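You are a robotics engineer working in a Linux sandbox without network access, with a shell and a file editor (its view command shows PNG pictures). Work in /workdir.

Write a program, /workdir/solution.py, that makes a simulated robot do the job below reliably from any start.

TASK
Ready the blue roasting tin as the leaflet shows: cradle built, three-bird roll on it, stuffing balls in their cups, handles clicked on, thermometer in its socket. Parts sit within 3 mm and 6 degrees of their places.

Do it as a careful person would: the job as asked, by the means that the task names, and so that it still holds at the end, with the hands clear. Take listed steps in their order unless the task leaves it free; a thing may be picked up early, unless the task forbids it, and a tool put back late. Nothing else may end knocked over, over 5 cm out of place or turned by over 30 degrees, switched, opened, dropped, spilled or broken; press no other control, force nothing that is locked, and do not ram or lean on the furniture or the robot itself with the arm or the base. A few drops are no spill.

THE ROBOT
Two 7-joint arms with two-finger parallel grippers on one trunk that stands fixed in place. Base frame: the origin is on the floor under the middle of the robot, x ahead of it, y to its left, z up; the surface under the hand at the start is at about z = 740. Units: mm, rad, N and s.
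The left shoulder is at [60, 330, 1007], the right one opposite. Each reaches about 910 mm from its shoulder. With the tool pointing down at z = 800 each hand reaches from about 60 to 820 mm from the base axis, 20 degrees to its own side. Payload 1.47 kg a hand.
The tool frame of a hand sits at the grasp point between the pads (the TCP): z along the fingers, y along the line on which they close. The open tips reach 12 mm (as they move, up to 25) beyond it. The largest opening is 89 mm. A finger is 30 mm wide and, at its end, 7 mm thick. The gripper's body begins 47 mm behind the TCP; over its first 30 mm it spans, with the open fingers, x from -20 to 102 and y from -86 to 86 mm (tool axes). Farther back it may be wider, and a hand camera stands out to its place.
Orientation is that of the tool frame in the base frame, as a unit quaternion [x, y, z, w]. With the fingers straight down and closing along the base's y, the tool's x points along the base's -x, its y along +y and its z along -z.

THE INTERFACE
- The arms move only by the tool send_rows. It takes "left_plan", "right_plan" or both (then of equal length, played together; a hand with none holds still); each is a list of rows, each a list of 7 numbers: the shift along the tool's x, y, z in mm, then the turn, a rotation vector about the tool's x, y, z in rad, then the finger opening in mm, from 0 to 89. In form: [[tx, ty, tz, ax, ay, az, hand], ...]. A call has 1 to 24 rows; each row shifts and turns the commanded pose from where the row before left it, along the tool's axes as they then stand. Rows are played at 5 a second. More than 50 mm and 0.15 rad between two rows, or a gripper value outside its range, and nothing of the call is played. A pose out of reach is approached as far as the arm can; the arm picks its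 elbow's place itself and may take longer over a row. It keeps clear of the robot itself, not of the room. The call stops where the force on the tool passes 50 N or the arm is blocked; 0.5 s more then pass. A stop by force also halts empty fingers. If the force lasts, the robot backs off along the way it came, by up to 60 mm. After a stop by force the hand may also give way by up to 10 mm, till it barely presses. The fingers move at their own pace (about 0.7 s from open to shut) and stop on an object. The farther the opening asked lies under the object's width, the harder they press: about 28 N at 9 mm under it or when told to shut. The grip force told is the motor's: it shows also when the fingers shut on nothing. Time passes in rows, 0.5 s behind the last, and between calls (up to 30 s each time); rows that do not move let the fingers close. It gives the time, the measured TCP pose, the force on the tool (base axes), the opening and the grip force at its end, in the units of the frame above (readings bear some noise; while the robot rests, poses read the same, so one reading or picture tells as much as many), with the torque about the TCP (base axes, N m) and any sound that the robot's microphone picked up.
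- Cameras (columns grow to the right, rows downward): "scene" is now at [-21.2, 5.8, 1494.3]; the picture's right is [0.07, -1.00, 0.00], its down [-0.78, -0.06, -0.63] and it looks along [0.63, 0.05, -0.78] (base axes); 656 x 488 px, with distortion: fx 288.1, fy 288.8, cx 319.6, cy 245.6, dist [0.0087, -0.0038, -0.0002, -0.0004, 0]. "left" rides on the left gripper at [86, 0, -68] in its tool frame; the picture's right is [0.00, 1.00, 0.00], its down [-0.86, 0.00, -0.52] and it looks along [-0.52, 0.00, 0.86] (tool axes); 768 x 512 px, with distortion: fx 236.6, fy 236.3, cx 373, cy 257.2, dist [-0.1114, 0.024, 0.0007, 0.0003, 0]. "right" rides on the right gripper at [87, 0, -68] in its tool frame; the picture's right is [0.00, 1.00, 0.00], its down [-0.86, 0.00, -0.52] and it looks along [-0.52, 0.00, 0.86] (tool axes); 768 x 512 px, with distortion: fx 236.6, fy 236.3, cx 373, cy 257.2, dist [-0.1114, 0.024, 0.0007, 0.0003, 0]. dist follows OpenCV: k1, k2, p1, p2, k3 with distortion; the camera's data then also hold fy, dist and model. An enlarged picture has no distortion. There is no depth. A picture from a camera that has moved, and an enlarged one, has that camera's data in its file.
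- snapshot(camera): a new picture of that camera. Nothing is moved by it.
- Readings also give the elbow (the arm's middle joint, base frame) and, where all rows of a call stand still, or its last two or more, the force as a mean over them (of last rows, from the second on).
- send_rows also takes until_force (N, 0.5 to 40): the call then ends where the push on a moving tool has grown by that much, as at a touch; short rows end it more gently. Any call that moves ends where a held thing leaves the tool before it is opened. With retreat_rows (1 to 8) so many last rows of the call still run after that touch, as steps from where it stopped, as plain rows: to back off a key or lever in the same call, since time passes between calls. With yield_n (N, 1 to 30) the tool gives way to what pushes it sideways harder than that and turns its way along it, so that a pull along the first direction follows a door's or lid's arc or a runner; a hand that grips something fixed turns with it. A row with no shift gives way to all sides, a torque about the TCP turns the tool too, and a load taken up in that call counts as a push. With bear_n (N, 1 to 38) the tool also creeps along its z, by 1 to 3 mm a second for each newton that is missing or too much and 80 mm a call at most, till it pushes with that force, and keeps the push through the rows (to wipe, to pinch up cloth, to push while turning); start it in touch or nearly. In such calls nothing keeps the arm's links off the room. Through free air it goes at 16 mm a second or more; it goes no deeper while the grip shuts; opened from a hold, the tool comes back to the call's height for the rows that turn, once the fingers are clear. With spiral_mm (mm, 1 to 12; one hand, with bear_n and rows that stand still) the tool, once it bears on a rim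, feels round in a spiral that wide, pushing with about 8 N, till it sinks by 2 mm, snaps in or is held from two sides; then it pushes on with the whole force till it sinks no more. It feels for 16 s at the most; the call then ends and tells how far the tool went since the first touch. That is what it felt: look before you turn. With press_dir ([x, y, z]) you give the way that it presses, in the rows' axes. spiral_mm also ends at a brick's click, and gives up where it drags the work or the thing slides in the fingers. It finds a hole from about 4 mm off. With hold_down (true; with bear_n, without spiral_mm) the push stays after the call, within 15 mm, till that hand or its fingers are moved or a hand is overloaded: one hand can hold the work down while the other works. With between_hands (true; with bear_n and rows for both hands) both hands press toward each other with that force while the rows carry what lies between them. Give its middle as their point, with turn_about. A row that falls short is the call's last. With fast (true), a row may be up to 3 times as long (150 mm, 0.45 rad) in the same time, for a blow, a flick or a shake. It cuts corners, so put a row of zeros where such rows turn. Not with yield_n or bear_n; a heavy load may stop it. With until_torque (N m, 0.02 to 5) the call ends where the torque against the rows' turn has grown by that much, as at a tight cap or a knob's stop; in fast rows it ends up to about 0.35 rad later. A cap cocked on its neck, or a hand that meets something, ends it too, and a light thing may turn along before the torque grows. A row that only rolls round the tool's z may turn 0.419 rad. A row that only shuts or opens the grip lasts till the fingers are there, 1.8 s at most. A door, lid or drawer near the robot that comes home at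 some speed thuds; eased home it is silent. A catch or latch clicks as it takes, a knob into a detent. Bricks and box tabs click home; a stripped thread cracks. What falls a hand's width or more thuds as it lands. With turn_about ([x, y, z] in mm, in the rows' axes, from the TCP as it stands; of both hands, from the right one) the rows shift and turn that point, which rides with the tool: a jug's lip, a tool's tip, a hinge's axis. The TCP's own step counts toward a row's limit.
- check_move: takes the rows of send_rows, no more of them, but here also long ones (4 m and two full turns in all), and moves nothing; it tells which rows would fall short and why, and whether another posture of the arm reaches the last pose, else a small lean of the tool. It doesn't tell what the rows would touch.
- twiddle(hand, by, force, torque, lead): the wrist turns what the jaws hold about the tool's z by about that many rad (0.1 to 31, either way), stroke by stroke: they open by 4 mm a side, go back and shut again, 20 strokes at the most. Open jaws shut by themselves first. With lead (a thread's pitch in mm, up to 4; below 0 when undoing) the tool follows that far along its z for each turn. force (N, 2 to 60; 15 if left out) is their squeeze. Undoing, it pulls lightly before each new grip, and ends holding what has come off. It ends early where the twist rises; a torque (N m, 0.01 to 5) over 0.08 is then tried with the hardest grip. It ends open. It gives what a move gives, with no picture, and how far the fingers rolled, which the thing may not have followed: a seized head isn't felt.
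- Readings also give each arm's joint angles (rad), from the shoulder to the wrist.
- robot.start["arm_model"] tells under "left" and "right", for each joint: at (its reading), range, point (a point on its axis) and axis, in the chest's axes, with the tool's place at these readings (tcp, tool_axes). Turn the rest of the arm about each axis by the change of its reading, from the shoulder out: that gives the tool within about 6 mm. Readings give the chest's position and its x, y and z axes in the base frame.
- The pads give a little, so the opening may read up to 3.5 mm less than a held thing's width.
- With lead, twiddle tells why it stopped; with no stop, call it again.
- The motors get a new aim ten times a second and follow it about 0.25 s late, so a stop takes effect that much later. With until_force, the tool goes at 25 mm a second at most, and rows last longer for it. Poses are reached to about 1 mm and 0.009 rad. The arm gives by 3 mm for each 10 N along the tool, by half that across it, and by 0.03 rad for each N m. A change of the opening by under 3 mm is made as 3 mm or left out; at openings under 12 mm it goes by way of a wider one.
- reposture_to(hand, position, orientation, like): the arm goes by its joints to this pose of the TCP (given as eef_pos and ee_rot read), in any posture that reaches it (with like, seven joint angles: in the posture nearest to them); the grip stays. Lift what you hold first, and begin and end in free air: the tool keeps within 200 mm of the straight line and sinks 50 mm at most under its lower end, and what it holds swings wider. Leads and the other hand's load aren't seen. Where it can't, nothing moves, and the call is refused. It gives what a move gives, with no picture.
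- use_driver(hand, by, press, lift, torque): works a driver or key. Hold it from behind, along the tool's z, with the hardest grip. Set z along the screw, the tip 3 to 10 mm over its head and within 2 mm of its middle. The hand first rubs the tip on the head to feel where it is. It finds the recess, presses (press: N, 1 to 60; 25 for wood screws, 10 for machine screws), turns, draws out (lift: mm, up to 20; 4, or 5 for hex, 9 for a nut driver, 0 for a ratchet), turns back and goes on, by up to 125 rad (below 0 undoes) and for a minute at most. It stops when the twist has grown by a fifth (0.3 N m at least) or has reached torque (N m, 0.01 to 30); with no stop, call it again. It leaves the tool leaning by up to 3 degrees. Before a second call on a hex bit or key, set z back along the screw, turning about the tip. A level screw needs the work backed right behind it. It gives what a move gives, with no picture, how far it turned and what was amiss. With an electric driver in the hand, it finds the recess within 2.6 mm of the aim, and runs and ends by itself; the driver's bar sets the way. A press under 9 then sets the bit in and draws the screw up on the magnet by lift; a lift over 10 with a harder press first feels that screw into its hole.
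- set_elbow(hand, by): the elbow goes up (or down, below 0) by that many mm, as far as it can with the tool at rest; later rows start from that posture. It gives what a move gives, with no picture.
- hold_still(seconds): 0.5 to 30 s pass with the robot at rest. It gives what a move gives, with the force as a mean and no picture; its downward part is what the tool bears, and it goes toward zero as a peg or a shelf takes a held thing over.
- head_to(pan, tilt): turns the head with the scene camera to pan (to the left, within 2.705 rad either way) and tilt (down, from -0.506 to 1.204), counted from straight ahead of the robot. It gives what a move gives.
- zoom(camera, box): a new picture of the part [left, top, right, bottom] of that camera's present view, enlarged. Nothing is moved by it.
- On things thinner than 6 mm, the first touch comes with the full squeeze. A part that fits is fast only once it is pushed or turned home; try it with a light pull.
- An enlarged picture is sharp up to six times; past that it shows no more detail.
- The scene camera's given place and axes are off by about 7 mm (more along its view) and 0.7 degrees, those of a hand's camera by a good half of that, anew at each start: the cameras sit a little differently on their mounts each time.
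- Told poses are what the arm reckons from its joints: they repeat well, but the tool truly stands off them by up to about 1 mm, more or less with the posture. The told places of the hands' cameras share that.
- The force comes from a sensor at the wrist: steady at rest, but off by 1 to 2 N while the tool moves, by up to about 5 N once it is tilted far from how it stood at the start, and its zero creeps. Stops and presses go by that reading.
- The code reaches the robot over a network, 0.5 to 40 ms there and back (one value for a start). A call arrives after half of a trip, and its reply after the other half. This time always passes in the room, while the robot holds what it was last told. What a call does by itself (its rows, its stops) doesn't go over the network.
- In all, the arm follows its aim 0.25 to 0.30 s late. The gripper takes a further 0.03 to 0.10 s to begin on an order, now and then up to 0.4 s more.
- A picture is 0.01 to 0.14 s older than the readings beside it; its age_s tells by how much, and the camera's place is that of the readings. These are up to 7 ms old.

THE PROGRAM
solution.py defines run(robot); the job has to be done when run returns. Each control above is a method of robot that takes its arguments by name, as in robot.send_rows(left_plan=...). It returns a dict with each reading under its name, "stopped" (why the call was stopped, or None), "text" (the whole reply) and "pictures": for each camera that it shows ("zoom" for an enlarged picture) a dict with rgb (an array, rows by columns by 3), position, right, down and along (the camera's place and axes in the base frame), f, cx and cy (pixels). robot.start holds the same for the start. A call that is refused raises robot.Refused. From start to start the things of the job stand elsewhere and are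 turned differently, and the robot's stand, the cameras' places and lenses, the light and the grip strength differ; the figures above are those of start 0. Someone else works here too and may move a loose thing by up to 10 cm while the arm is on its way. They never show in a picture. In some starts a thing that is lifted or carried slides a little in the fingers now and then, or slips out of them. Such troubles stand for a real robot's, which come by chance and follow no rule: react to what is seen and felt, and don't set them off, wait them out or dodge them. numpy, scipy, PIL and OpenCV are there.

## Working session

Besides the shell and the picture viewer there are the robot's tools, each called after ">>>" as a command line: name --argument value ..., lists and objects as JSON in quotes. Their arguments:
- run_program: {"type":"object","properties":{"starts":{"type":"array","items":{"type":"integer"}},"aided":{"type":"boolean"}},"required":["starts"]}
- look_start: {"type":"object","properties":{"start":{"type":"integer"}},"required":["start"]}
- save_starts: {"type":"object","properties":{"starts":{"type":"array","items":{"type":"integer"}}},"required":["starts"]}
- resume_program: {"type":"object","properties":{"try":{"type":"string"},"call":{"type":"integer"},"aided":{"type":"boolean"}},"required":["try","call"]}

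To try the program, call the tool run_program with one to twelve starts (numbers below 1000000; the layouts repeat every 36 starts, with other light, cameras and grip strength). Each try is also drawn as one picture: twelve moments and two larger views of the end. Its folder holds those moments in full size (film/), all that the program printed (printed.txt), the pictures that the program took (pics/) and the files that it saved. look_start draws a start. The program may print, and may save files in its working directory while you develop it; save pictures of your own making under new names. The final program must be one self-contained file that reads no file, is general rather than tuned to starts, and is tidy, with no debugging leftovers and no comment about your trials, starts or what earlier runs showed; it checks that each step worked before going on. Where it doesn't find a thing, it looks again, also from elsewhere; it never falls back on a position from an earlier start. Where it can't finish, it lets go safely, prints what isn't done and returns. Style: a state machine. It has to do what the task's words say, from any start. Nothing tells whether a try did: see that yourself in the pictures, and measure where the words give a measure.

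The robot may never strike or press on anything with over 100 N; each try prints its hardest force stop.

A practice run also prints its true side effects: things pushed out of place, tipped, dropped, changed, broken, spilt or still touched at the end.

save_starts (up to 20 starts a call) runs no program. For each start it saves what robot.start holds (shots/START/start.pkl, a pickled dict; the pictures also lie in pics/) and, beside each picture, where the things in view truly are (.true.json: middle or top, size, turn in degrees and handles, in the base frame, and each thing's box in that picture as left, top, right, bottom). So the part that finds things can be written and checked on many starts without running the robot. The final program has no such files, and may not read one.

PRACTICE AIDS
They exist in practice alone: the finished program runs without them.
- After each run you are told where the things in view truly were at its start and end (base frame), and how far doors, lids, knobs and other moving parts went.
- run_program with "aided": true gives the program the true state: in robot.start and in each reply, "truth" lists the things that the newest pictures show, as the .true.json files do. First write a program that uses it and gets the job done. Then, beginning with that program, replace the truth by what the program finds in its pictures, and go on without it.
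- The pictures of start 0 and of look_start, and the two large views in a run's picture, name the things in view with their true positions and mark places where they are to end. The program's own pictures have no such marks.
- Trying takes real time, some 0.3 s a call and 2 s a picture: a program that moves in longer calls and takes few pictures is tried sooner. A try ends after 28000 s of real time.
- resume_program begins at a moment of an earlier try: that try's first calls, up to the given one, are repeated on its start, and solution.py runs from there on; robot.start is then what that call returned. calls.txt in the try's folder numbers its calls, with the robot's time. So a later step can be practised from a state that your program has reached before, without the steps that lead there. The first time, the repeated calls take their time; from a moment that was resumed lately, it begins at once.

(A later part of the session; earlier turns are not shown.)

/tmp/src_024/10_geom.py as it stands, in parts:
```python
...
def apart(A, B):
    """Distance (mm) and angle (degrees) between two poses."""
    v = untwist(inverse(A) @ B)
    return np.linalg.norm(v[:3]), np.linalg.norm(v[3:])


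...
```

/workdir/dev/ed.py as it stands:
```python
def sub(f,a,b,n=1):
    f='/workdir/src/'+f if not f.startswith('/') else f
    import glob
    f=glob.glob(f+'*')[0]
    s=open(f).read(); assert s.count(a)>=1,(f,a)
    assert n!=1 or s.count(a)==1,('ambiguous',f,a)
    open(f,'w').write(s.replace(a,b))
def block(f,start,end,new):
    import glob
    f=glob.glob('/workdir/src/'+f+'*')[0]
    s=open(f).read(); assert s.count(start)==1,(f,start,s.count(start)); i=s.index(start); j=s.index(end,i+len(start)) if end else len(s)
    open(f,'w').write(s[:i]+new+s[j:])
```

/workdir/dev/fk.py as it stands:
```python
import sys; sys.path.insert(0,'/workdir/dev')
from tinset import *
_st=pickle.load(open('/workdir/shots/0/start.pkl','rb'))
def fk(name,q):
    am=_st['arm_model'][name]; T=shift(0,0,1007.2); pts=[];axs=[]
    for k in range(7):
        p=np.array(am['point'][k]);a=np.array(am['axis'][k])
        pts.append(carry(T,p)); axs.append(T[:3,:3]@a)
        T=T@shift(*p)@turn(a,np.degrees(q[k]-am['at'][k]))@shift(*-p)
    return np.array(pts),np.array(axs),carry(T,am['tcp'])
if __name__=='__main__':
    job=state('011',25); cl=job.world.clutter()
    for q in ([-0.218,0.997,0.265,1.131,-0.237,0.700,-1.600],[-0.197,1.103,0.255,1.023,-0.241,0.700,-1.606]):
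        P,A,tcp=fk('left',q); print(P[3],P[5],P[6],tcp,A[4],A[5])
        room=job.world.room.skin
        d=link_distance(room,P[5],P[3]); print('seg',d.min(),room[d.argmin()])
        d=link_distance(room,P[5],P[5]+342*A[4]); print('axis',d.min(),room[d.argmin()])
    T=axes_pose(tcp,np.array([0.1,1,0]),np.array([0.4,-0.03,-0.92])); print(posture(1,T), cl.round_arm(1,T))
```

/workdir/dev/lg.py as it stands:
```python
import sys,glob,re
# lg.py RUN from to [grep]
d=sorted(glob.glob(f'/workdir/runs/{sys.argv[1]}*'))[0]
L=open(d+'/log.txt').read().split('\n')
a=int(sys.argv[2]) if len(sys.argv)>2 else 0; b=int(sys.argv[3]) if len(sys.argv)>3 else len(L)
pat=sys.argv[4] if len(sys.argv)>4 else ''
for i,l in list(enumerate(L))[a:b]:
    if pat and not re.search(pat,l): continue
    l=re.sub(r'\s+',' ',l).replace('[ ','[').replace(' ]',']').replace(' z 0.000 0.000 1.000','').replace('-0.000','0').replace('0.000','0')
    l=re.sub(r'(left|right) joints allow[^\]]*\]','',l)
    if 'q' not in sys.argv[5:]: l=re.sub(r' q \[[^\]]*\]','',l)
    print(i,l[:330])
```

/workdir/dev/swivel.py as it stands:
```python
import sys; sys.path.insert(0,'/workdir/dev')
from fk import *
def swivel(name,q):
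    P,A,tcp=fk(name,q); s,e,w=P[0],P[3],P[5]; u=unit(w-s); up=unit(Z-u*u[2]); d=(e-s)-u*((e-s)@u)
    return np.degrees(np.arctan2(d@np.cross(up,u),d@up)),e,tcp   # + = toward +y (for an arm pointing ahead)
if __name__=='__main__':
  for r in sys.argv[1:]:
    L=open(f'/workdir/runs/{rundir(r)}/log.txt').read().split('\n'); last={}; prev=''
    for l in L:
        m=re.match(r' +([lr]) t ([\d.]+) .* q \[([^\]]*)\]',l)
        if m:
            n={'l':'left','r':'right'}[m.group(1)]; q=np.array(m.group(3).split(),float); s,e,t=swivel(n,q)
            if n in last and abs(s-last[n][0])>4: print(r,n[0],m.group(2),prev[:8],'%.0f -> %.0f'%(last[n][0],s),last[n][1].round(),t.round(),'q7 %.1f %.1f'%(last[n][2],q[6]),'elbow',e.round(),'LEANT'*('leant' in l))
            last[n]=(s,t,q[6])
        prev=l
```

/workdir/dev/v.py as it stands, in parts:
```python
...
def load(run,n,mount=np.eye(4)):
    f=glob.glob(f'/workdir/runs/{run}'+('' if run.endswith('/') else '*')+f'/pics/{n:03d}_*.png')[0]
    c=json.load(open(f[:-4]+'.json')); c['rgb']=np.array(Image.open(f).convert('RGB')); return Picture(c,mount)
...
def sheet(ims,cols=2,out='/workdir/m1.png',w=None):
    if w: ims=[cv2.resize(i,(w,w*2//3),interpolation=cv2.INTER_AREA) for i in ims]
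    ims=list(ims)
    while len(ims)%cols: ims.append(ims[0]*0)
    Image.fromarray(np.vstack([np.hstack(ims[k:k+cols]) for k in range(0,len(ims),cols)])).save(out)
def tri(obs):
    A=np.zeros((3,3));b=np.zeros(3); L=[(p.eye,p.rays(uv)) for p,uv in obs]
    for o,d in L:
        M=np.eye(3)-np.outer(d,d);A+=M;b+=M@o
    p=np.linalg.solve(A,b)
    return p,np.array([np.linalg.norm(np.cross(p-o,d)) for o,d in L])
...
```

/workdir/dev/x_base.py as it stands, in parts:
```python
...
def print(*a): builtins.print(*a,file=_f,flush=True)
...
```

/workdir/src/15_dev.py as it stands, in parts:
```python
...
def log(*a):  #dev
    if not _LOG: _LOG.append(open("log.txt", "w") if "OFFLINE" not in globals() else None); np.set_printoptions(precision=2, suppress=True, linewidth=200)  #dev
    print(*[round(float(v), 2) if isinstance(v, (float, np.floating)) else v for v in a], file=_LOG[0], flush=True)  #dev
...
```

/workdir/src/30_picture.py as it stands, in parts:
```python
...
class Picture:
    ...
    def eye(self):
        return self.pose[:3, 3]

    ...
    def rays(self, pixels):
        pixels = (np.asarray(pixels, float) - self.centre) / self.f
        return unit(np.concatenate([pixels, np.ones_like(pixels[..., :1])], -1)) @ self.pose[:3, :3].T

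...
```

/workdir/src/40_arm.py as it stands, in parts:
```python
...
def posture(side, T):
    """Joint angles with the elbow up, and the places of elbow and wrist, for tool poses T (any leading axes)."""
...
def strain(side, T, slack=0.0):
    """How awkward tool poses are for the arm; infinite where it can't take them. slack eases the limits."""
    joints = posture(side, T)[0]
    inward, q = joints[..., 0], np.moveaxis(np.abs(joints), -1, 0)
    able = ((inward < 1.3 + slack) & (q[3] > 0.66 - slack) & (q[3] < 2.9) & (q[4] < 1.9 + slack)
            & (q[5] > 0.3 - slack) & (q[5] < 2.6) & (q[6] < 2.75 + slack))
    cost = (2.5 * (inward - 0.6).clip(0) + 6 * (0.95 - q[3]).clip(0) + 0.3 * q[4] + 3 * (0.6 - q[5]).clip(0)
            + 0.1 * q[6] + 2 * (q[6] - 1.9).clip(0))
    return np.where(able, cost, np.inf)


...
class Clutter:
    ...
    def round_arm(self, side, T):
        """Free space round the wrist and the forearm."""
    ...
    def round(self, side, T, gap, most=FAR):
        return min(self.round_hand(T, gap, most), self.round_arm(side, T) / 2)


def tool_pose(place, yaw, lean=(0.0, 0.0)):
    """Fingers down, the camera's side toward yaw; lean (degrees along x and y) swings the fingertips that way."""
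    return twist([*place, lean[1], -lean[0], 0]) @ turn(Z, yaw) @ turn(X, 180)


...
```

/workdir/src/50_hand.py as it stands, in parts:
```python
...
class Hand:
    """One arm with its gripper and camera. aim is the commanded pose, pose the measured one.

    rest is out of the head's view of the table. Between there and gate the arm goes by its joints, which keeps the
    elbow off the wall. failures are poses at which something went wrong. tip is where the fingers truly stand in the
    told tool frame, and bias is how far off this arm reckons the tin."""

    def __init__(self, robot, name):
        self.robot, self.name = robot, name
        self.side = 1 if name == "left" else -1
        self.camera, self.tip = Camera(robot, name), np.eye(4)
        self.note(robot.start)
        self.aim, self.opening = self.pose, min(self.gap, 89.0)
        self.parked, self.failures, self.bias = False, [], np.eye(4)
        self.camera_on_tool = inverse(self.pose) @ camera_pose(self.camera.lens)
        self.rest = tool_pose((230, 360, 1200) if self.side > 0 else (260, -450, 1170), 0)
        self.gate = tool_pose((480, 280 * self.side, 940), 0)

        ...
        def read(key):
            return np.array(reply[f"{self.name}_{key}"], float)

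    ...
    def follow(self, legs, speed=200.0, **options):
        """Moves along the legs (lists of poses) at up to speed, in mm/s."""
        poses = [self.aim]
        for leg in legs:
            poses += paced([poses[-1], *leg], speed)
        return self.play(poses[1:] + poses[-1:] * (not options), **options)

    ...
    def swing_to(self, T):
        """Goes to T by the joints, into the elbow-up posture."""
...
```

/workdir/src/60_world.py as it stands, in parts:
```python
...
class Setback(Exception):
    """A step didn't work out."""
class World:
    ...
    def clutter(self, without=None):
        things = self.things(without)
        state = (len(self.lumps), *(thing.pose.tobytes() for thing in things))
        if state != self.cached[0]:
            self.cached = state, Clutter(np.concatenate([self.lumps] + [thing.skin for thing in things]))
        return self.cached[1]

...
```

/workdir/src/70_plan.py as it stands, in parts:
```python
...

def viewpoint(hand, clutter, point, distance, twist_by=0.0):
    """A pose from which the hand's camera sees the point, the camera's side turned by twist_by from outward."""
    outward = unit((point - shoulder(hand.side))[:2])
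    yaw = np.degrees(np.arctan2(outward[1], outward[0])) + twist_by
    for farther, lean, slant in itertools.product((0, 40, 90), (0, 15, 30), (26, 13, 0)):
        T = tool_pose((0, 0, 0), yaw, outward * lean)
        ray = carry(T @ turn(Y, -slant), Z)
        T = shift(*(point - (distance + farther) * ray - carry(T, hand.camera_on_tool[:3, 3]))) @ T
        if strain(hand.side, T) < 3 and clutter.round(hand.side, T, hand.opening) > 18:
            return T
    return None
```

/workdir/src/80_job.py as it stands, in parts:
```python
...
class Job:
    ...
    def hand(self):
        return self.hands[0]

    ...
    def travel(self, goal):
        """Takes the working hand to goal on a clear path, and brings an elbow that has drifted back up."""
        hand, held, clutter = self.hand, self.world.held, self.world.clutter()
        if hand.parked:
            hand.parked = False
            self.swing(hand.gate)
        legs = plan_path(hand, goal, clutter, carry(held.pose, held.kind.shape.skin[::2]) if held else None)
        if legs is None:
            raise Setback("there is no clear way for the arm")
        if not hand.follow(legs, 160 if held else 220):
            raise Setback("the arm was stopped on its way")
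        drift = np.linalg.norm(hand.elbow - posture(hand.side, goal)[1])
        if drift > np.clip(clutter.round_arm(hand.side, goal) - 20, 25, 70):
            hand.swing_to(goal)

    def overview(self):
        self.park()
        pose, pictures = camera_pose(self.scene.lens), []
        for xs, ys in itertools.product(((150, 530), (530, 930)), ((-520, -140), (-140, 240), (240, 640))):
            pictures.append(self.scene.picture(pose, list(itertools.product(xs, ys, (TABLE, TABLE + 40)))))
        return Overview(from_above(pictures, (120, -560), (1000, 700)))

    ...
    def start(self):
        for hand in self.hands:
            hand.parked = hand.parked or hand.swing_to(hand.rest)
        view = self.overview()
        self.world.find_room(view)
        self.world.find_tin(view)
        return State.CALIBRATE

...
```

```bash
cd /workdir; ls runs/029_start14/pics; grep -a -m2 "^room" runs/026_start14/log.txt; cat > /tmp/w.py <<'EOF'
import sys; sys.path.insert(0,'/workdir/dev')
from v import *
fs=sorted(glob.glob('/workdir/runs/029_start14/pics/*.png'))[-3:]
ims=[cv2.resize(np.array(Image.open(f).convert('RGB')),(768,512)) if 'scene' not in f else np.pad(np.array(Image.open(f).convert('RGB')),((0,24),(0,112),(0,0))) for f in fs]
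sheet(ims,2)
EOF
python3 /tmp/w.py
```

```text
000_left.json
000_left.png
000_right.json
000_right.png
000_scene.json
000_scene.png
006_scene.json
006_scene.png
008_right.json
008_right.png
010_right.json
010_right.png
room (230.8 528.2 740.0 yaw 0.0 z 0.000 0.000 1.000) 0.78 leaflet (843.2 93.3 740.0 yaw -1.0 z 0.000 0.000 1.000) 0.83
room (229.2 517.8 740.0 yaw 0.0 z 0.000 0.000 1.000) 0.86 leaflet (833.8 92.7 740.0 yaw 0.4 z 0.000 0.000 1.000) 0.89
```

View /workdir/m1.png

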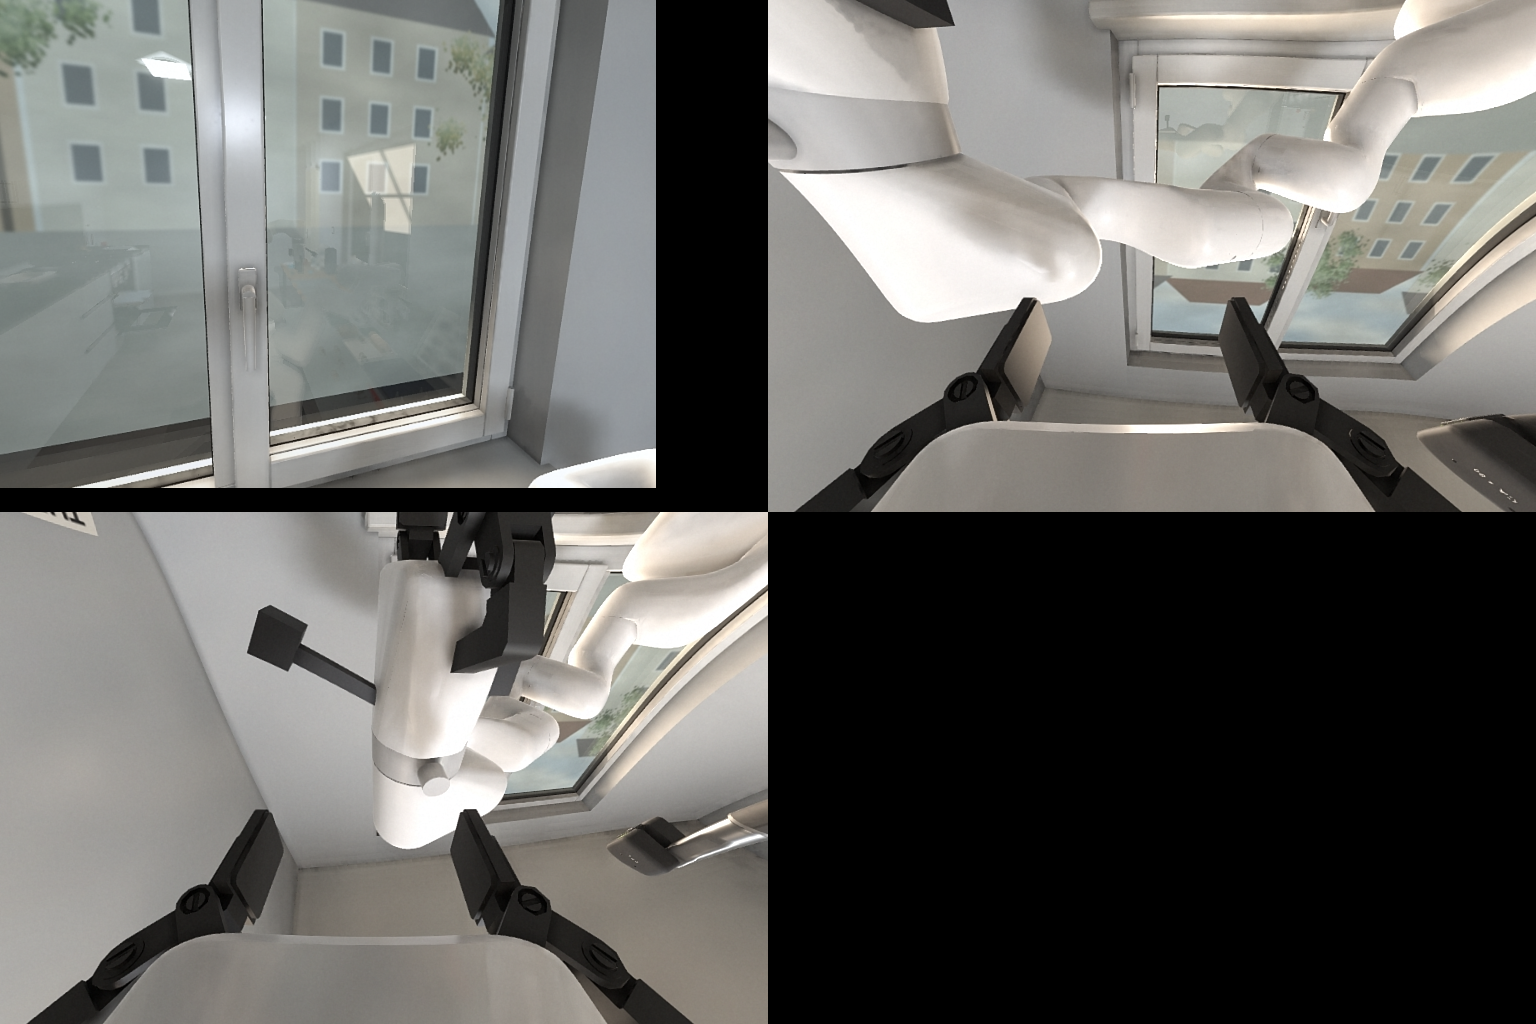

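```bash
cd /workdir; cat > /tmp/w.py <<'EOF'
import sys; sys.path.insert(0,'/workdir/dev')
from v import *
def und(n,uv):
    c=json.load(open(glob.glob(f'/workdir/runs/029_start14/pics/{n:03d}_*.json')[0]))
    K=np.array([[c['f'],0,c['cx']],[0,c.get('fy',c['f']),c['cy']],[0,0,1]])
    return cv2.undistortPoints(np.array([[uv]],float),K,np.array(c['dist']),P=K)[0,0]
a,b=load('029_start14/',6),load('029_start14/',8)
print(tri([(a,und(6,(248,290))),(b,und(8,(556,220)))]))
for uv in ((248,268),(248,290),(250,370),(510,437),(545,462)):
    r=a.rays(und(6,uv)); print(uv,[ (a.eye+r*(y-a.eye[1])/r[1]).round() for y in (490,520,560,600)])
EOF
python3 /tmp/w.py
```

```text
(array([ -61.67,  586.01, 1419.15]), array([1.44, 1.44]))
(248, 268) [array([ -64.,  490., 1477.]), array([ -63.,  520., 1470.]), array([ -62.,  560., 1461.]), array([ -61.,  600., 1452.])]
(248, 290) [array([ -65.,  490., 1447.]), array([ -64.,  520., 1438.]), array([ -63.,  560., 1426.]), array([ -62.,  600., 1414.])]
(250, 370) [array([ -66.,  490., 1331.]), array([ -66.,  520., 1313.]), array([ -65.,  560., 1290.]), array([ -64.,  600., 1266.])]
(510, 437) [array([ 420.,  490., 1111.]), array([ 457.,  520., 1076.]), array([ 508.,  560., 1030.]), array([558., 600., 983.])]
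(545, 462) [array([ 522.,  490., 1028.]), array([567., 520., 987.]), array([628., 560., 932.]), array([689., 600., 878.])]
```

```bash
cd /workdir; cat > /tmp/elb2.py <<'EOF'
import sys; sys.path.insert(0,'/workdir/dev')
from swivel import *
rest=tool_pose((230,360,1200),0)
for k in range(18):
    s=pickle.load(open(f'/workdir/shots/{k}/start.pkl','rb'))
    d=sorted(glob.glob(f'/workdir/runs/02[4-7]_start{k}'))[-1]
    wall=[float(x) for x in re.findall(r'^room \(([-\d.]+) ([-\d.]+)',open(d+'/log.txt').read(),re.M)[1]]
    q0=np.array(s['left_joint angles']); out=[]
    for via in (None,(520,200,1100),(520,260,1130)):
        stops=[q0]+([posture(1,tool_pose(via,0))[0]] if via else [])+[posture(1,rest)[0]]
        qs=np.concatenate([np.linspace(a,b,20) for a,b in zip(stops,stops[1:])])
        F=[fk('left',q) for q in qs]
        ey=max(P[3][1] for P,A,t in F); 
        ty=max(t[1] for P,A,t in F)
        low=min([t[2] for P,A,t in F if t[1]>wall[1]-68-110]+[9999])
        out.append('elbow %4.0f tool %4.0f low %4.0f'%(wall[1]-ey,wall[1]-ty,low))
    print(k,wall,'start elbow %4.0f tool %4.0f'%(wall[1]-s['left_elbow'][1],wall[1]-s['left_eef_pos'][1]),' | '.join(out))
EOF
python3 /tmp/elb2.py
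```

```text
0 [279.2, 516.3] start elbow  278 tool    9 elbow  219 tool    9 low 1122 | elbow  182 tool    9 low 1119 | elbow  185 tool    9 low 1122
1 [179.5, 617.2] start elbow  185 tool  393 elbow  184 tool  255 low 9999 | elbow  185 tool  257 low 9999 | elbow  185 tool  257 low 9999
2 [179.1, 515.8] start elbow  157 tool  339 elbow  144 tool  156 low 1166 | elbow  156 tool  156 low 1195 | elbow  156 tool  156 low 1198
3 [179.0, 613.9] start elbow  241 tool  414 elbow  236 tool  254 low 9999 | elbow  241 tool  254 low 9999 | elbow  241 tool  254 low 9999
4 [173.3, 525.5] start elbow  182 tool  389 elbow  154 tool  165 low 1187 | elbow  182 tool  165 low 1199 | elbow  182 tool  165 low 1200
5 [182.9, 513.4] start elbow  210 tool  412 elbow  196 tool  153 low 1190 | elbow  179 tool  153 low 1195 | elbow  182 tool  153 low 1195
6 [228.9, 565.3] start elbow  214 tool  358 elbow  201 tool  205 low 9999 | elbow  215 tool  205 low 9999 | elbow  215 tool  205 low 9999
7 [234.7, 663.5] start elbow  176 tool  443 elbow  172 tool  295 low 9999 | elbow  175 tool  303 low 9999 | elbow  175 tool  303 low 9999
8 [228.6, 516.2] start elbow  155 tool  411 elbow  143 tool  156 low 1190 | elbow  155 tool  156 low 1195 | elbow  155 tool  156 low 1198
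9 [229.4, 517.0] start elbow  275 tool   -2 elbow  219 tool   -3 low 1120 | elbow  182 tool   -3 low 1118 | elbow  185 tool   -3 low 1120
10 [185.3, 558.7] start elbow  212 tool  401 elbow  192 tool  199 low 9999 | elbow  212 tool  199 low 9999 | elbow  212 tool  199 low 9999
11 [275.2, 574.7] start elbow  337 tool   27 elbow  277 tool   27 low 1112 | elbow  240 tool   27 low 1112 | elbow  243 tool   27 low 1112
12 [181.9, 506.0] start elbow  146 tool  326 elbow  134 tool  146 low 1155 | elbow  146 tool  146 low 1192 | elbow  146 tool  146 low 1191
13 [173.6, 521.3] start elbow  125 tool  335 elbow   92 tool  153 low 1129 | elbow  125 tool  161 low 1197 | elbow  125 tool  161 low 1200
14 [229.2, 517.8] start elbow   71 tool  261 elbow   19 tool  109 low 1081 | elbow   70 tool  158 low 1197 | elbow   69 tool  158 low 1198
15 [179.2, 568.6] start elbow  341 tool   41 elbow  271 tool   41 low 1052 | elbow  234 tool   41 low 1052 | elbow  237 tool   41 low 1052
16 [228.0, 616.1] start elbow   78 tool  344 elbow   78 tool  241 low 9999 | elbow   78 tool  256 low 9999 | elbow   78 tool  256 low 9999
17 [178.7, 616.8] start elbow  239 tool  410 elbow  236 tool  257 low 9999 | elbow  239 tool  257 low 9999 | elbow  239 tool  257 low 9999
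```

```bash
cd /workdir; python3 - <<'EOF'
import sys; sys.path.insert(0,'dev')
from ed import *
sub('50','self.gate = tool_pose((480, 280 * self.side, 940), 0)','self.gate = tool_pose((520, 200 * self.side, 1100), 0)')
sub('50','''rest is out of the head's view of the table. Between there and gate the arm goes by its joints, which keeps the
    elbow off the wall.''','''rest is out of the head's view of the table. The arm gets there by its joints from gate, where the upper arm stands
    upright, which keeps the elbow off the wall.''')
sub('80','hand.parked = hand.parked or hand.swing_to(hand.rest)','hand.parked = hand.parked or (hand.swing_to(hand.gate) and hand.swing_to(hand.rest))')
block('80','        if not hand.follow(legs, 160 if held else 220):','    def overview','''        for stretch in stretches(legs):
            if not hand.follow(stretch, 160 if held else 220):
                raise Setback("the arm was stopped on its way")
            drift = np.linalg.norm(hand.elbow - posture(hand.side, hand.aim)[1])
            if drift > np.clip(clutter.round_arm(hand.side, hand.aim) - 20, 25, 70):
                hand.swing_to(hand.aim)

''')
sub('70','def viewpoint(','''def stretches(legs):
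    """The legs, cut up and grouped so that the tool turns only a little in each group: the elbow drifts as it turns."""
    groups = [[]]
    for leg in legs:
        first, *others = np.array_split(leg, int(sum(apart(A, B)[1] for A, B in zip(leg, leg[1:])) / 50) + 1)
        groups[-1].append(first)
        groups += [[piece] for piece in others]
    return groups


def viewpoint(''')
sub('40','cost = (2.5 * (inward - 0.6).clip(0) + 6','cost = (2.5 * (inward - 0.6).clip(0) + 6 * (-0.6 - joints[..., 1]).clip(0) + 6')
EOF
grep -n "== DRAG" runs/027_start12/log.txt; python3 dev/lg.py 027_start12 0 3000 '^move left handle|^move right handle|found handle|fit handle' | tail -42 | cut -c1-170
```

```text
1684:== DRAG
1723:== DRAG
1764:== DRAG
1807:== DRAG
1848:== DRAG
1907:== DRAG
1555  fit handle (491.7 390.8 798.8 yaw -18.0 z 0.002 0.001 1.000) moved [-0.33 0. -0.18 -0. 0.1 0.] proof 0.82
1576  fit handle (564.4 -33.9 877.6 yaw 179.6 z -0.003 -0.003 1.000) moved [0.71 -0. 0.33 -0. -0.25 0.] proof 0.78
1578  fit handle (564.4 -33.9 877.7 yaw 179.6 z -0.003 -0.003 1.000) moved [0.74 0. 0.34 0. -0.26 -0.] proof 0.78
1619  fit handle (564.7 -34.8 826.7 yaw -0.3) moved [0.11 -0.87 0. 0. 0. -0.12] proof 0.79
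1620  fit handle (563.9 -34.6 827.6 yaw -0.4 z 0.004 -0.007 1.000) moved [-0.68 -0.64 0.86 0.39 0.24 -0.21] proof 0.78
1624 move left handle (327.9 473.9 773.8 yaw -75.9 z -0.163 0.649 -0.743) -> (336.5 440.0 773.8 yaw -75.9 z -0.163 0.649 -0.743) False
1632  fit handle (379.7 477.2 749.0 yaw 13.7 z 0.005 -0.006 1.000) moved [3. 5.79 1.52 0.4 0.18 -0.42] proof 0.87
1633  fit handle (379.7 476.8 749.2 yaw 14.0 z 0.008 -0.010 1.000) moved [2.88 5.44 1.69 0.67 0.29 -0.16] proof 0.87
1669  found handle (378.4 470.9 747.5 yaw 14.1)
1672 move left handle (328.1 474.0 773.8 yaw -75.9 z -0.163 0.649 -0.743) -> (336.6 440.1 773.8 yaw -75.9 z -0.163 0.649 -0.743) False
1681  fit handle (379.7 477.0 748.9 yaw 13.8 z 0.005 -0.005 1.000) moved [2.76 5.62 1.36 0.36 0.23 -0.27] proof 0.85
1682  fit handle (379.6 476.4 749.1 yaw 14.2 z 0.009 -0.008 1.000) moved [2.5 5.04 1.62 0.55 0.37 0.06] proof 0.84
1687  fit handle (379.5 477.7 748.9 yaw 13.7 z 0.005 -0.005 1.000) moved [-0.04 0.71 0. -0. 0. -0.14] proof 0.83
1708  found handle (381.8 459.1 747.5 yaw 23.3)
1711 move left handle (394.1 481.0 773.8 yaw -66.7 z -0.265 0.614 -0.743) -> (407.9 448.9 773.8 yaw -66.7 z -0.265 0.614 -0.743) False
1720  fit handle (383.6 465.6 748.8 yaw 23.0 z 0.006 -0.004 1.000) moved [4.28 5.28 1.26 0.34 0.2 -0.36] proof 0.88
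1721  fit handle (383.7 465.6 748.8 yaw 23.1 z 0.009 -0.008 1.000) moved [4.32 5.21 1.3 0.64 0.27 -0.2] proof 0.88
1728  fit handle (382.7 466.6 748.8 yaw 22.2 z 0.006 -0.004 1.000) moved [-0.4 1.23 0. 0. 0. -0.76] proof 0.86
1749  found handle (396.0 433.0 747.5 yaw 39.4)
1752 move left handle (384.7 446.7 771.0 yaw 129.4 z -0.425 0.517 -0.743) -> (441.9 377.2 771.0 yaw 129.4 z -0.425 0.517 -0.743) False
1761  fit handle (398.4 439.3 748.4 yaw 39.0 z 0.002 -0.002 1.000) moved [5.81 3.36 0.88 0.15 0.05 -0.39] proof 0.94
1762  fit handle (398.4 439.3 748.4 yaw 39.0 z 0.004 -0.002 1.000) moved [5.82 3.36 0.95 0.25 0.12 -0.39] proof 0.94
1771  fit handle (397.5 442.0 748.4 yaw 39.9 z 0.002 -0.002 1.000) moved [1.02 2.66 0. 0. -0. 0.88] proof 0.78
1792  found handle (402.9 424.7 747.5 yaw 39.4)
1795 move left handle (391.7 438.4 771.0 yaw 129.4 z -0.424 0.517 -0.743) -> (448.7 368.8 771.0 yaw 129.4 z -0.424 0.517 -0.743) False
1804  fit handle (405.0 430.6 748.2 yaw 39.0 z 0.001 0.001 1.000) moved [5.33 3.26 0.73 0. 0.1 -0.39] proof 0.94
1805  fit handle (405.0 430.6 748.3 yaw 39.0 z 0.003 0.002 1.000) moved [5.34 3.26 0.79 0.01 0.21 -0.38] proof 0.94
1810  fit handle (405.0 430.7 748.2 yaw 38.9 z 0.001 0.001 1.000) moved [0.1 0.08 -0. 0. -0. -0.08] proof 0.87
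1833  found handle (413.7 412.0 747.5 yaw 38.5)
1836 move left handle (401.9 426.8 771.2 yaw 128.5 z -0.357 0.449 -0.819) -> (448.6 368.2 771.2 yaw 128.5 z -0.357 0.449 -0.819) False
1845  fit handle (415.6 417.7 748.4 yaw 38.1 z -0.003 0.009 1.000) moved [5.05 3.32 0.95 -0.52 0.19 -0.43] proof 0.94
1846  fit handle (415.6 417.8 748.6 yaw 38.1 z -0.001 0.016 1.000) moved [5.12 3.31 1.09 -0.77 0.53 -0.44] proof 0.94
1851  fit handle (416.0 417.4 748.4 yaw 38.1 z -0.003 0.009 1.000) moved [0.16 -0.49 0. -0. -0. -0.] proof 0.86
1872  found handle (426.1 396.6 747.5 yaw 39.3)
1875 move right handle (440.4 408.3 790.9 yaw -140.7 z 0.444 0.363 -0.819) -> (324.0 149.2 790.9 yaw -30.0 z -0.497 0.287 -0.819) False
1886  fit handle (427.0 401.9 748.2 yaw 39.2 z 0.004 0 1.000) moved [4.05 3.53 0.73 0.12 0.18 -0.08] proof 0.82
1887  fit handle (427.0 401.9 748.2 yaw 39.2 z 0.006 -0.002 1.000) moved [4.03 3.54 0.74 0.28 0.2 -0.08] proof 0.82
1890 move left handle (413.7 418.4 771.5 yaw -50.9 z -0.270 0.327 -0.905) -> (451.6 371.9 771.4 yaw -50.9 z -0.270 0.327 -0.905) False
1904  fit handle (427.7 402.0 748.8 yaw 39.0 z 0.001 0.004 1.000) moved [0.52 -0.35 0.62 -0.26 -0.01 -0.22] proof 0.92
1905  fit handle (427.7 402.0 748.9 yaw 39.0 z -0.002 0.008 1.000) moved [0.52 -0.38 0.64 -0.54 0. -0.19] proof 0.92
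1910  fit handle (427.8 401.9 748.8 yaw 39.0 z 0.001 0.004 1.000) moved [0. -0.15 0. 0. 0. 0.06] proof 0.9
1931  found handle (453.7 362.9 747.5 yaw 38.1)
```

```bash
cd /workdir; python3 dev/lg.py 027_start12 1764 1783 | cut -c1-250; python3 dev/lg.py 027_start12 1807 1822 | cut -c1-250;  python3 dev/lg.py 027_start12 1907 1922 | cut -c1-250; python3 dev/lg.py 027_start12 0 120 'mount|tin|room' | cut -c1-200
```

```text
1764 play 24 {}
1765  l t 1035.5 [420.64 405.75 824.22] e [0.79 -0.17 -1.05 0.01 0.01 -0.01] F [-0.9 2. -0.1] M [-0.21 -0.12 0.06] gap 60.0 0.0 hardest press of base, trunk or arm so far: 56 N | stops so far: 1
1766 play 11 {}
1767  l t 1038.2 [417.07 416.14 823.71] e [0.44 0.09 -0.22 0.06 0.06 -0.13] F [-0.9 2. -0.2] M [-0.22 -0.1 0.05] gap 60.0 0.0 hardest press of base, trunk or arm so far: 56 N | stops so far: 1
1768 play 6 {}
1769  l t 1039.9 [401.17 435.84 795.41] e [0.67 0.01 -0.25 0.06 0.06 -0.13] F [-0.8 1.9 -0.3] M [-0.19 -0.09 0.06] gap 60.0 0.0 hardest press of base, trunk or arm so far: 56 N | stops so far: 1
1770  zoom 204 [184, 125, 560, 376]
1771  fit handle (397.5 442.0 748.4 yaw 39.9 z 0.002 -0.002 1.000) moved [1.02 2.66 0. 0. -0. 0.88] proof 0.78
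1772 play 11 {'until_force': 4}
1773  l t 1042.8 [387.37 452.94 772.01] e [0.08 -0.05 -0.15 0.06 0.06 -0.13] F [-0.6 2.1 -0.4] M [-0.21 -0.07 0.09] gap 60.0 0.0 hardest press of base, trunk or arm so far: 56 N | stops so far: 1
1774 play 7 {'until_force': 8}
1775  l t 1044.2 [392.87 445.84 772.61] e [-15.96 0.14 13.45 0.06 0.06 -0.13] F [-0.8 2.2 -0.2] M [-0.23 -0.1 0.07] gap 60.0 0.0 stopped in row 4 (left hand): the force on the tool changed by as much as was asked; the c hardest press of base, trunk o
1776 play 7 {}
1777  l t 1046.1 [422.27 409.64 824.51] e [-0.77 0.14 -0.23 0.17 -0.02 -0.13] F [-0.8 2.1 -0.2] M [-0.22 -0.09 0.07] gap 60.0 0.1 hardest press of base, trunk or arm so far: 56 N | stops so far: 1
1778 == SURVEY
1779 play 13 {}
1780  l t 1049.3 [479.21 279.99 940.59] e [-0.79 0.01 -0.59 0.11 -0.11 0.23] F [0.5 0.3 -0.2] M [-0.05 0.06 0.] gap 60.0 0.0 hardest press of base, trunk or arm so far: 56 N | stops so far: 1
1781  l t 1051.1 [230.1 359.79 1200.49] e [-249.9 -79.79 -260.49 0.11 0.23 0.11] F [0.1 0.3 0.1] M [-0.05 0.02 0.] gap 60.0 0.1 hardest press of base, trunk or arm so far: 56 N | stops so far: 1
1782  zoom 205 [363, 238, 557, 382]
1807 play 6 {}
1808  l t 1066.0 [407.41 428.15 795.32] e [0.02 0.26 0.31 0.3 -0.23 -0.12] F [-0.7 2. -0.4] M [-0.2 -0.07 0.07] gap 60.0 0.1 hardest press of base, trunk or arm so far: 56 N | stops so far: 1
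1809  zoom 213 [231, 241, 513, 429]
1810  fit handle (405.0 430.7 748.2 yaw 38.9 z 0.001 0.001 1.000) moved [0.1 0.08 -0. 0. -0. -0.08] proof 0.87
1811 play 11 {'until_force': 4}
1812  l t 1068.9 [393.91 444.95 771.72] e [0.24 0.37 0.27 0.3 -0.23 -0.12] F [-0.6 2.2 -0.3] M [-0.24 -0.07 0.1] gap 60.0 0.0 hardest press of base, trunk or arm so far: 56 N | stops so far: 1
1813 play 19 {'until_force': 8}
1814  l t 1070.5 [403.81 432.25 772.92] e [55.96 0.08 48.82 0.3 -0.23 -0.12] F [-0.7 2.1 -0.4] M [-0.22 -0.07 0.08] gap 60.0 0.0 stopped in row 6 (left hand): the force on the tool changed by as much as was asked; the c hardest press of base, trunk o
1815 play 7 {}
1816  l t 1072.5 [433.01 395.74 823.72] e [-0.15 -0.27 0.17 0.2 -0.18 -0.16] F [-0.7 2. -0.5] M [-0.19 -0.06 0.07] gap 60.0 0.0 hardest press of base, trunk or arm so far: 56 N | stops so far: 1
1817 == SURVEY
1818 play 24 {}
1819  l t 1078.0 [478.31 282.23 930.35] e [-0.02 -0.07 -0.7 -0.02 0.29 -0.04] F [0. 0.9 -0.2] M [-0.13 -0.01 0.02] gap 60.0 0.0 hardest press of base, trunk or arm so far: 56 N | stops so far: 1
1820 play 7 {}
1821  l t 1079.9 [480.41 279.69 940.09] e [0.41 0.31 -0.09 0. 0. -0.11] F [0.3 0.2 -0.2] M [-0.02 0.04 0.] gap 60.0 0.1 hardest press of base, trunk or arm so far: 56 N | stops so far: 1
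1907 play 6 {}
1908  l t 1144.3 [422.93 408.31 800.75] e [0.08 -0.15 0.3 -0.04 -0.27 0.06] F [-0.3 1.4 -0.1] M [-0.19 -0.05 0.06] gap 60.0 0.1 hardest press of base, trunk or arm so far: 56 N | stops so far: 1
1909  zoom 233 [186, 123, 558, 371]
1910  fit handle (427.8 401.9 748.8 yaw 39.0 z 0.001 0.004 1.000) moved [0. -0.15 0. 0. 0. 0.06] proof 0.9
1911 play 11 {'until_force': 4}
1912  l t 1147.2 [414.23 418.71 771.65] e [0.01 -0.01 0.4 -0.05 -0.24 0.01] F [-0.2 1.2 -0.1] M [-0.17 -0.04 0.06] gap 60.0 0.0 hardest press of base, trunk or arm so far: 56 N | stops so far: 1
1913 play 13 {'until_force': 8}
1914  l t 1150.0 [441.73 385.41 772.95] e [-15.73 -0.45 6.42 -0.01 -0.26 0.16] F [-0.4 1.4 -0.3] M [-0.18 -0.07 0.03] gap 60.0 0.0 stopped in row 11 (left hand): the force on the tool changed by as much as was asked; the hardest press of base, trunk 
1915 play 7 {}
1916  l t 1151.9 [460.33 362.31 835.85] e [0.21 -0.21 -0.34 -0.04 -0.27 0.06] F [-0.3 1.4 -0.3] M [-0.19 -0.05 0.05] gap 60.0 0.0 hardest press of base, trunk or arm so far: 56 N | stops so far: 1
1917 == SURVEY
1918 play 12 {}
1919  l t 1154.9 [479.61 280.29 940.79] e [-0.39 -0.29 -0.79 0. -0.11 -0.] F [0.3 0.1 -0.3] M [-0.02 0.02 0.01] gap 60.0 0.0 hardest press of base, trunk or arm so far: 56 N | stops so far: 1
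1920  l t 1156.7 [229.7 360.09 1200.19] e [-250.3 -80.09 -260.19 0.23 0.34 -0.] F [0.3 0.1 0.] M [-0.03 0.03 0.01] gap 60.0 0.0 hardest press of base, trunk or arm so far: 56 N | stops so far: 1
1921  zoom 234 [363, 238, 557, 382]
11 room (192.2 528.9 740.0 yaw 0.0) 0.7 leaflet (792.4 120.1 740.0 yaw -0.7) 0.83
12 tin blue [0.7]
13 tin (570.8 80.7 740.0 yaw -89.7)
19  fit tin (558.3 63.5 738.5 yaw -89.9 z 0.005 0.001 1.000) moved [17.12 -12.51 -1.47 -0.3 -0.08 -0.25] proof 0.77
23  fit tin (560.1 55.9 738.7 yaw -90.0 z -0.001 0.003 1.000) moved [7.56 1.79 -1.32 0.07 -0.14 -0.07] proof 0.79
27  fit tin (566.2 67.5 738.3 yaw -90.0 z 0 -0.006 1.000) moved [-11.54 6.11 -1.65 -0.01 0.36 -0.05] proof 0.81
28 mount left [1.36 -4.47 -4.66 0.14 -0.34 0.09] (564.7 60.8 740.0 yaw -90.2 z 0 -0.002 1.000) tip [-0.29 0.11 -0.69] [0.77 0.79 0.81 0.78]
36  fit tin (569.4 64.4 742.7 yaw -89.8 z -0.003 0.002 1.000) moved [-3.55 4.69 2.7 0.17 -0.11 0.44] proof 0.77
40  fit tin (562.4 66.9 742.9 yaw -89.8 z 0 -0.005 1.000) moved [-2.54 -7.03 2.95 -0.01 0.28 0.03] proof 0.81
44  fit tin (568.7 56.9 742.5 yaw -89.7 z 0.002 0.003 1.000) moved [9.99 6.29 2.51 -0.11 -0.19 0.06] proof 0.78
45 mount right [0.35 3.07 5.54 -0.15 -0.21 -0.04] (564.2 61.1 740.0 yaw -89.8 z 0.001 -0.001 1.000) tip [-0.07 -0.05 -0.48] [0.77 0.81 0.78 0.74]
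50  fit tin (573.5 80.9 740.0 yaw -89.6) moved [-19.81 9.33 0. 0. 0. 0.26] proof 0.68
51 mount scene [4.04 11.54 -11.28 0.14 0.85 -0.06]
59 room (181.9 506.0 740.0 yaw 0.0) 0.69 leaflet (785.8 98.0 740.0 yaw -0.4) 0.84
60  in view tin (564.2 61.1 740.0 yaw -89.8) 0.79
```

```bash
cd /workdir; python3 dev/lg.py 027_start9 0 3000 'LOST|strays|searching|SETBACK|found handle' | tail -22 | cut -c1-250; python3 dev/fits.py 027_start9 640 2 187x 188x 189x 189
```

```text
97 searching [786.43 -39.61 740.] [19, 20, 21]
104 strays thermometer [('(835.2 -187.0 760.4 yaw -73.3 z -0.315 0.948 -0.037)', 0.56), ('(725.9 -213.0 745.0 yaw 175.3 z 0.966 -0.030 -0.255)', 0.32), ('(740.7 -196.2 736.5 yaw -179.9 z -1.000 -0.003 0.011)', 0.31), ('(728.7 -205.4 754.4 yaw -179.7 
1511  found handle (553.4 441.6 747.5 yaw 0.4)
1552  found handle (553.9 413.1 747.5 yaw 0.4)
1591  found handle (554.2 364.9 747.5 yaw 0.0)
1631 SETBACK the arm was stopped on its way
1634 LOST handle
1649 searching [501.04 228.11 740.] [187, 188, 189]
1650 strays handle [('(519.6 230.7 753.6 yaw 6.2 z -0.011 -0.309 0.951)', 0.59), ('(528.9 249.2 761.2 yaw 6.7 z 0.133 -0.938 -0.321)', 0.56), ('(522.1 227.1 757.7 yaw -173.6 z -0.089 0.944 -0.317)', 0.52), ('(525.5 237.5 768.9 yaw 12.2 z 0.259 -0.952
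1653 SETBACK the handle can't be brought to its place
1668 searching [519.57 230.74 740.] [190, 191, 192]
1669 strays handle [('(519.6 230.8 753.4 yaw 6.2 z -0.010 -0.312 0.950)', 0.6), ('(519.6 230.8 753.4 yaw 6.2 z -0.010 -0.313 0.950)', 0.59), ('(524.4 248.8 761.4 yaw 6.5 z 0.127 -0.943 -0.308)', 0.51), ('(519.8 231.8 753.9 yaw 5.8 z 0.107 -0.972 -0.2
1672 SETBACK the handle can't be brought to its place
1687 searching [519.62 230.78 740.] [193, 194, 195]
1688 strays handle [('(528.3 249.4 762.2 yaw 7.3 z 0.148 -0.957 -0.251)', 0.52), ('(525.5 237.9 767.8 yaw 11.6 z 0.255 -0.942 -0.216)', 0.46), ('(509.2 233.7 726.0 yaw 8.0 z 0.152 -0.982 -0.115)', 0.46), ('(518.8 232.5 760.0 yaw 3.8 z 0.102 -0.243 0.
1691 SETBACK the handle can't be brought to its place
1706 searching [528.3 249.38 740.] [196, 197, 198]
1707 strays handle [('(522.4 231.7 741.4 yaw 5.2 z 0.110 -0.990 -0.088)', 0.46), ('(506.4 228.6 722.7 yaw 8.6 z 0.156 -0.985 -0.071)', 0.44), ('(512.0 234.8 736.2 yaw 7.1 z -0.095 0.230 0.968)', 0.39), ('(539.5 245.1 751.2 yaw 18.3 z -0.468 -0.054 0.
1710 SETBACK the handle can't be brought to its place
1725 searching [522.38 231.75 740.] [199, 200, 201]
1726 strays handle [('(521.7 226.8 757.6 yaw 6.5 z 0.091 -0.944 0.317)', 0.53), ('(521.2 226.7 757.5 yaw 6.5 z 0.090 -0.943 0.320)', 0.53), ('(495.9 231.4 724.3 yaw 7.6 z 0.143 -0.982 -0.122)', 0.46), ('(508.2 234.7 728.7 yaw 6.4 z -0.041 -0.126 0.99
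1729 SETBACK the handle can't be brought to its place
```

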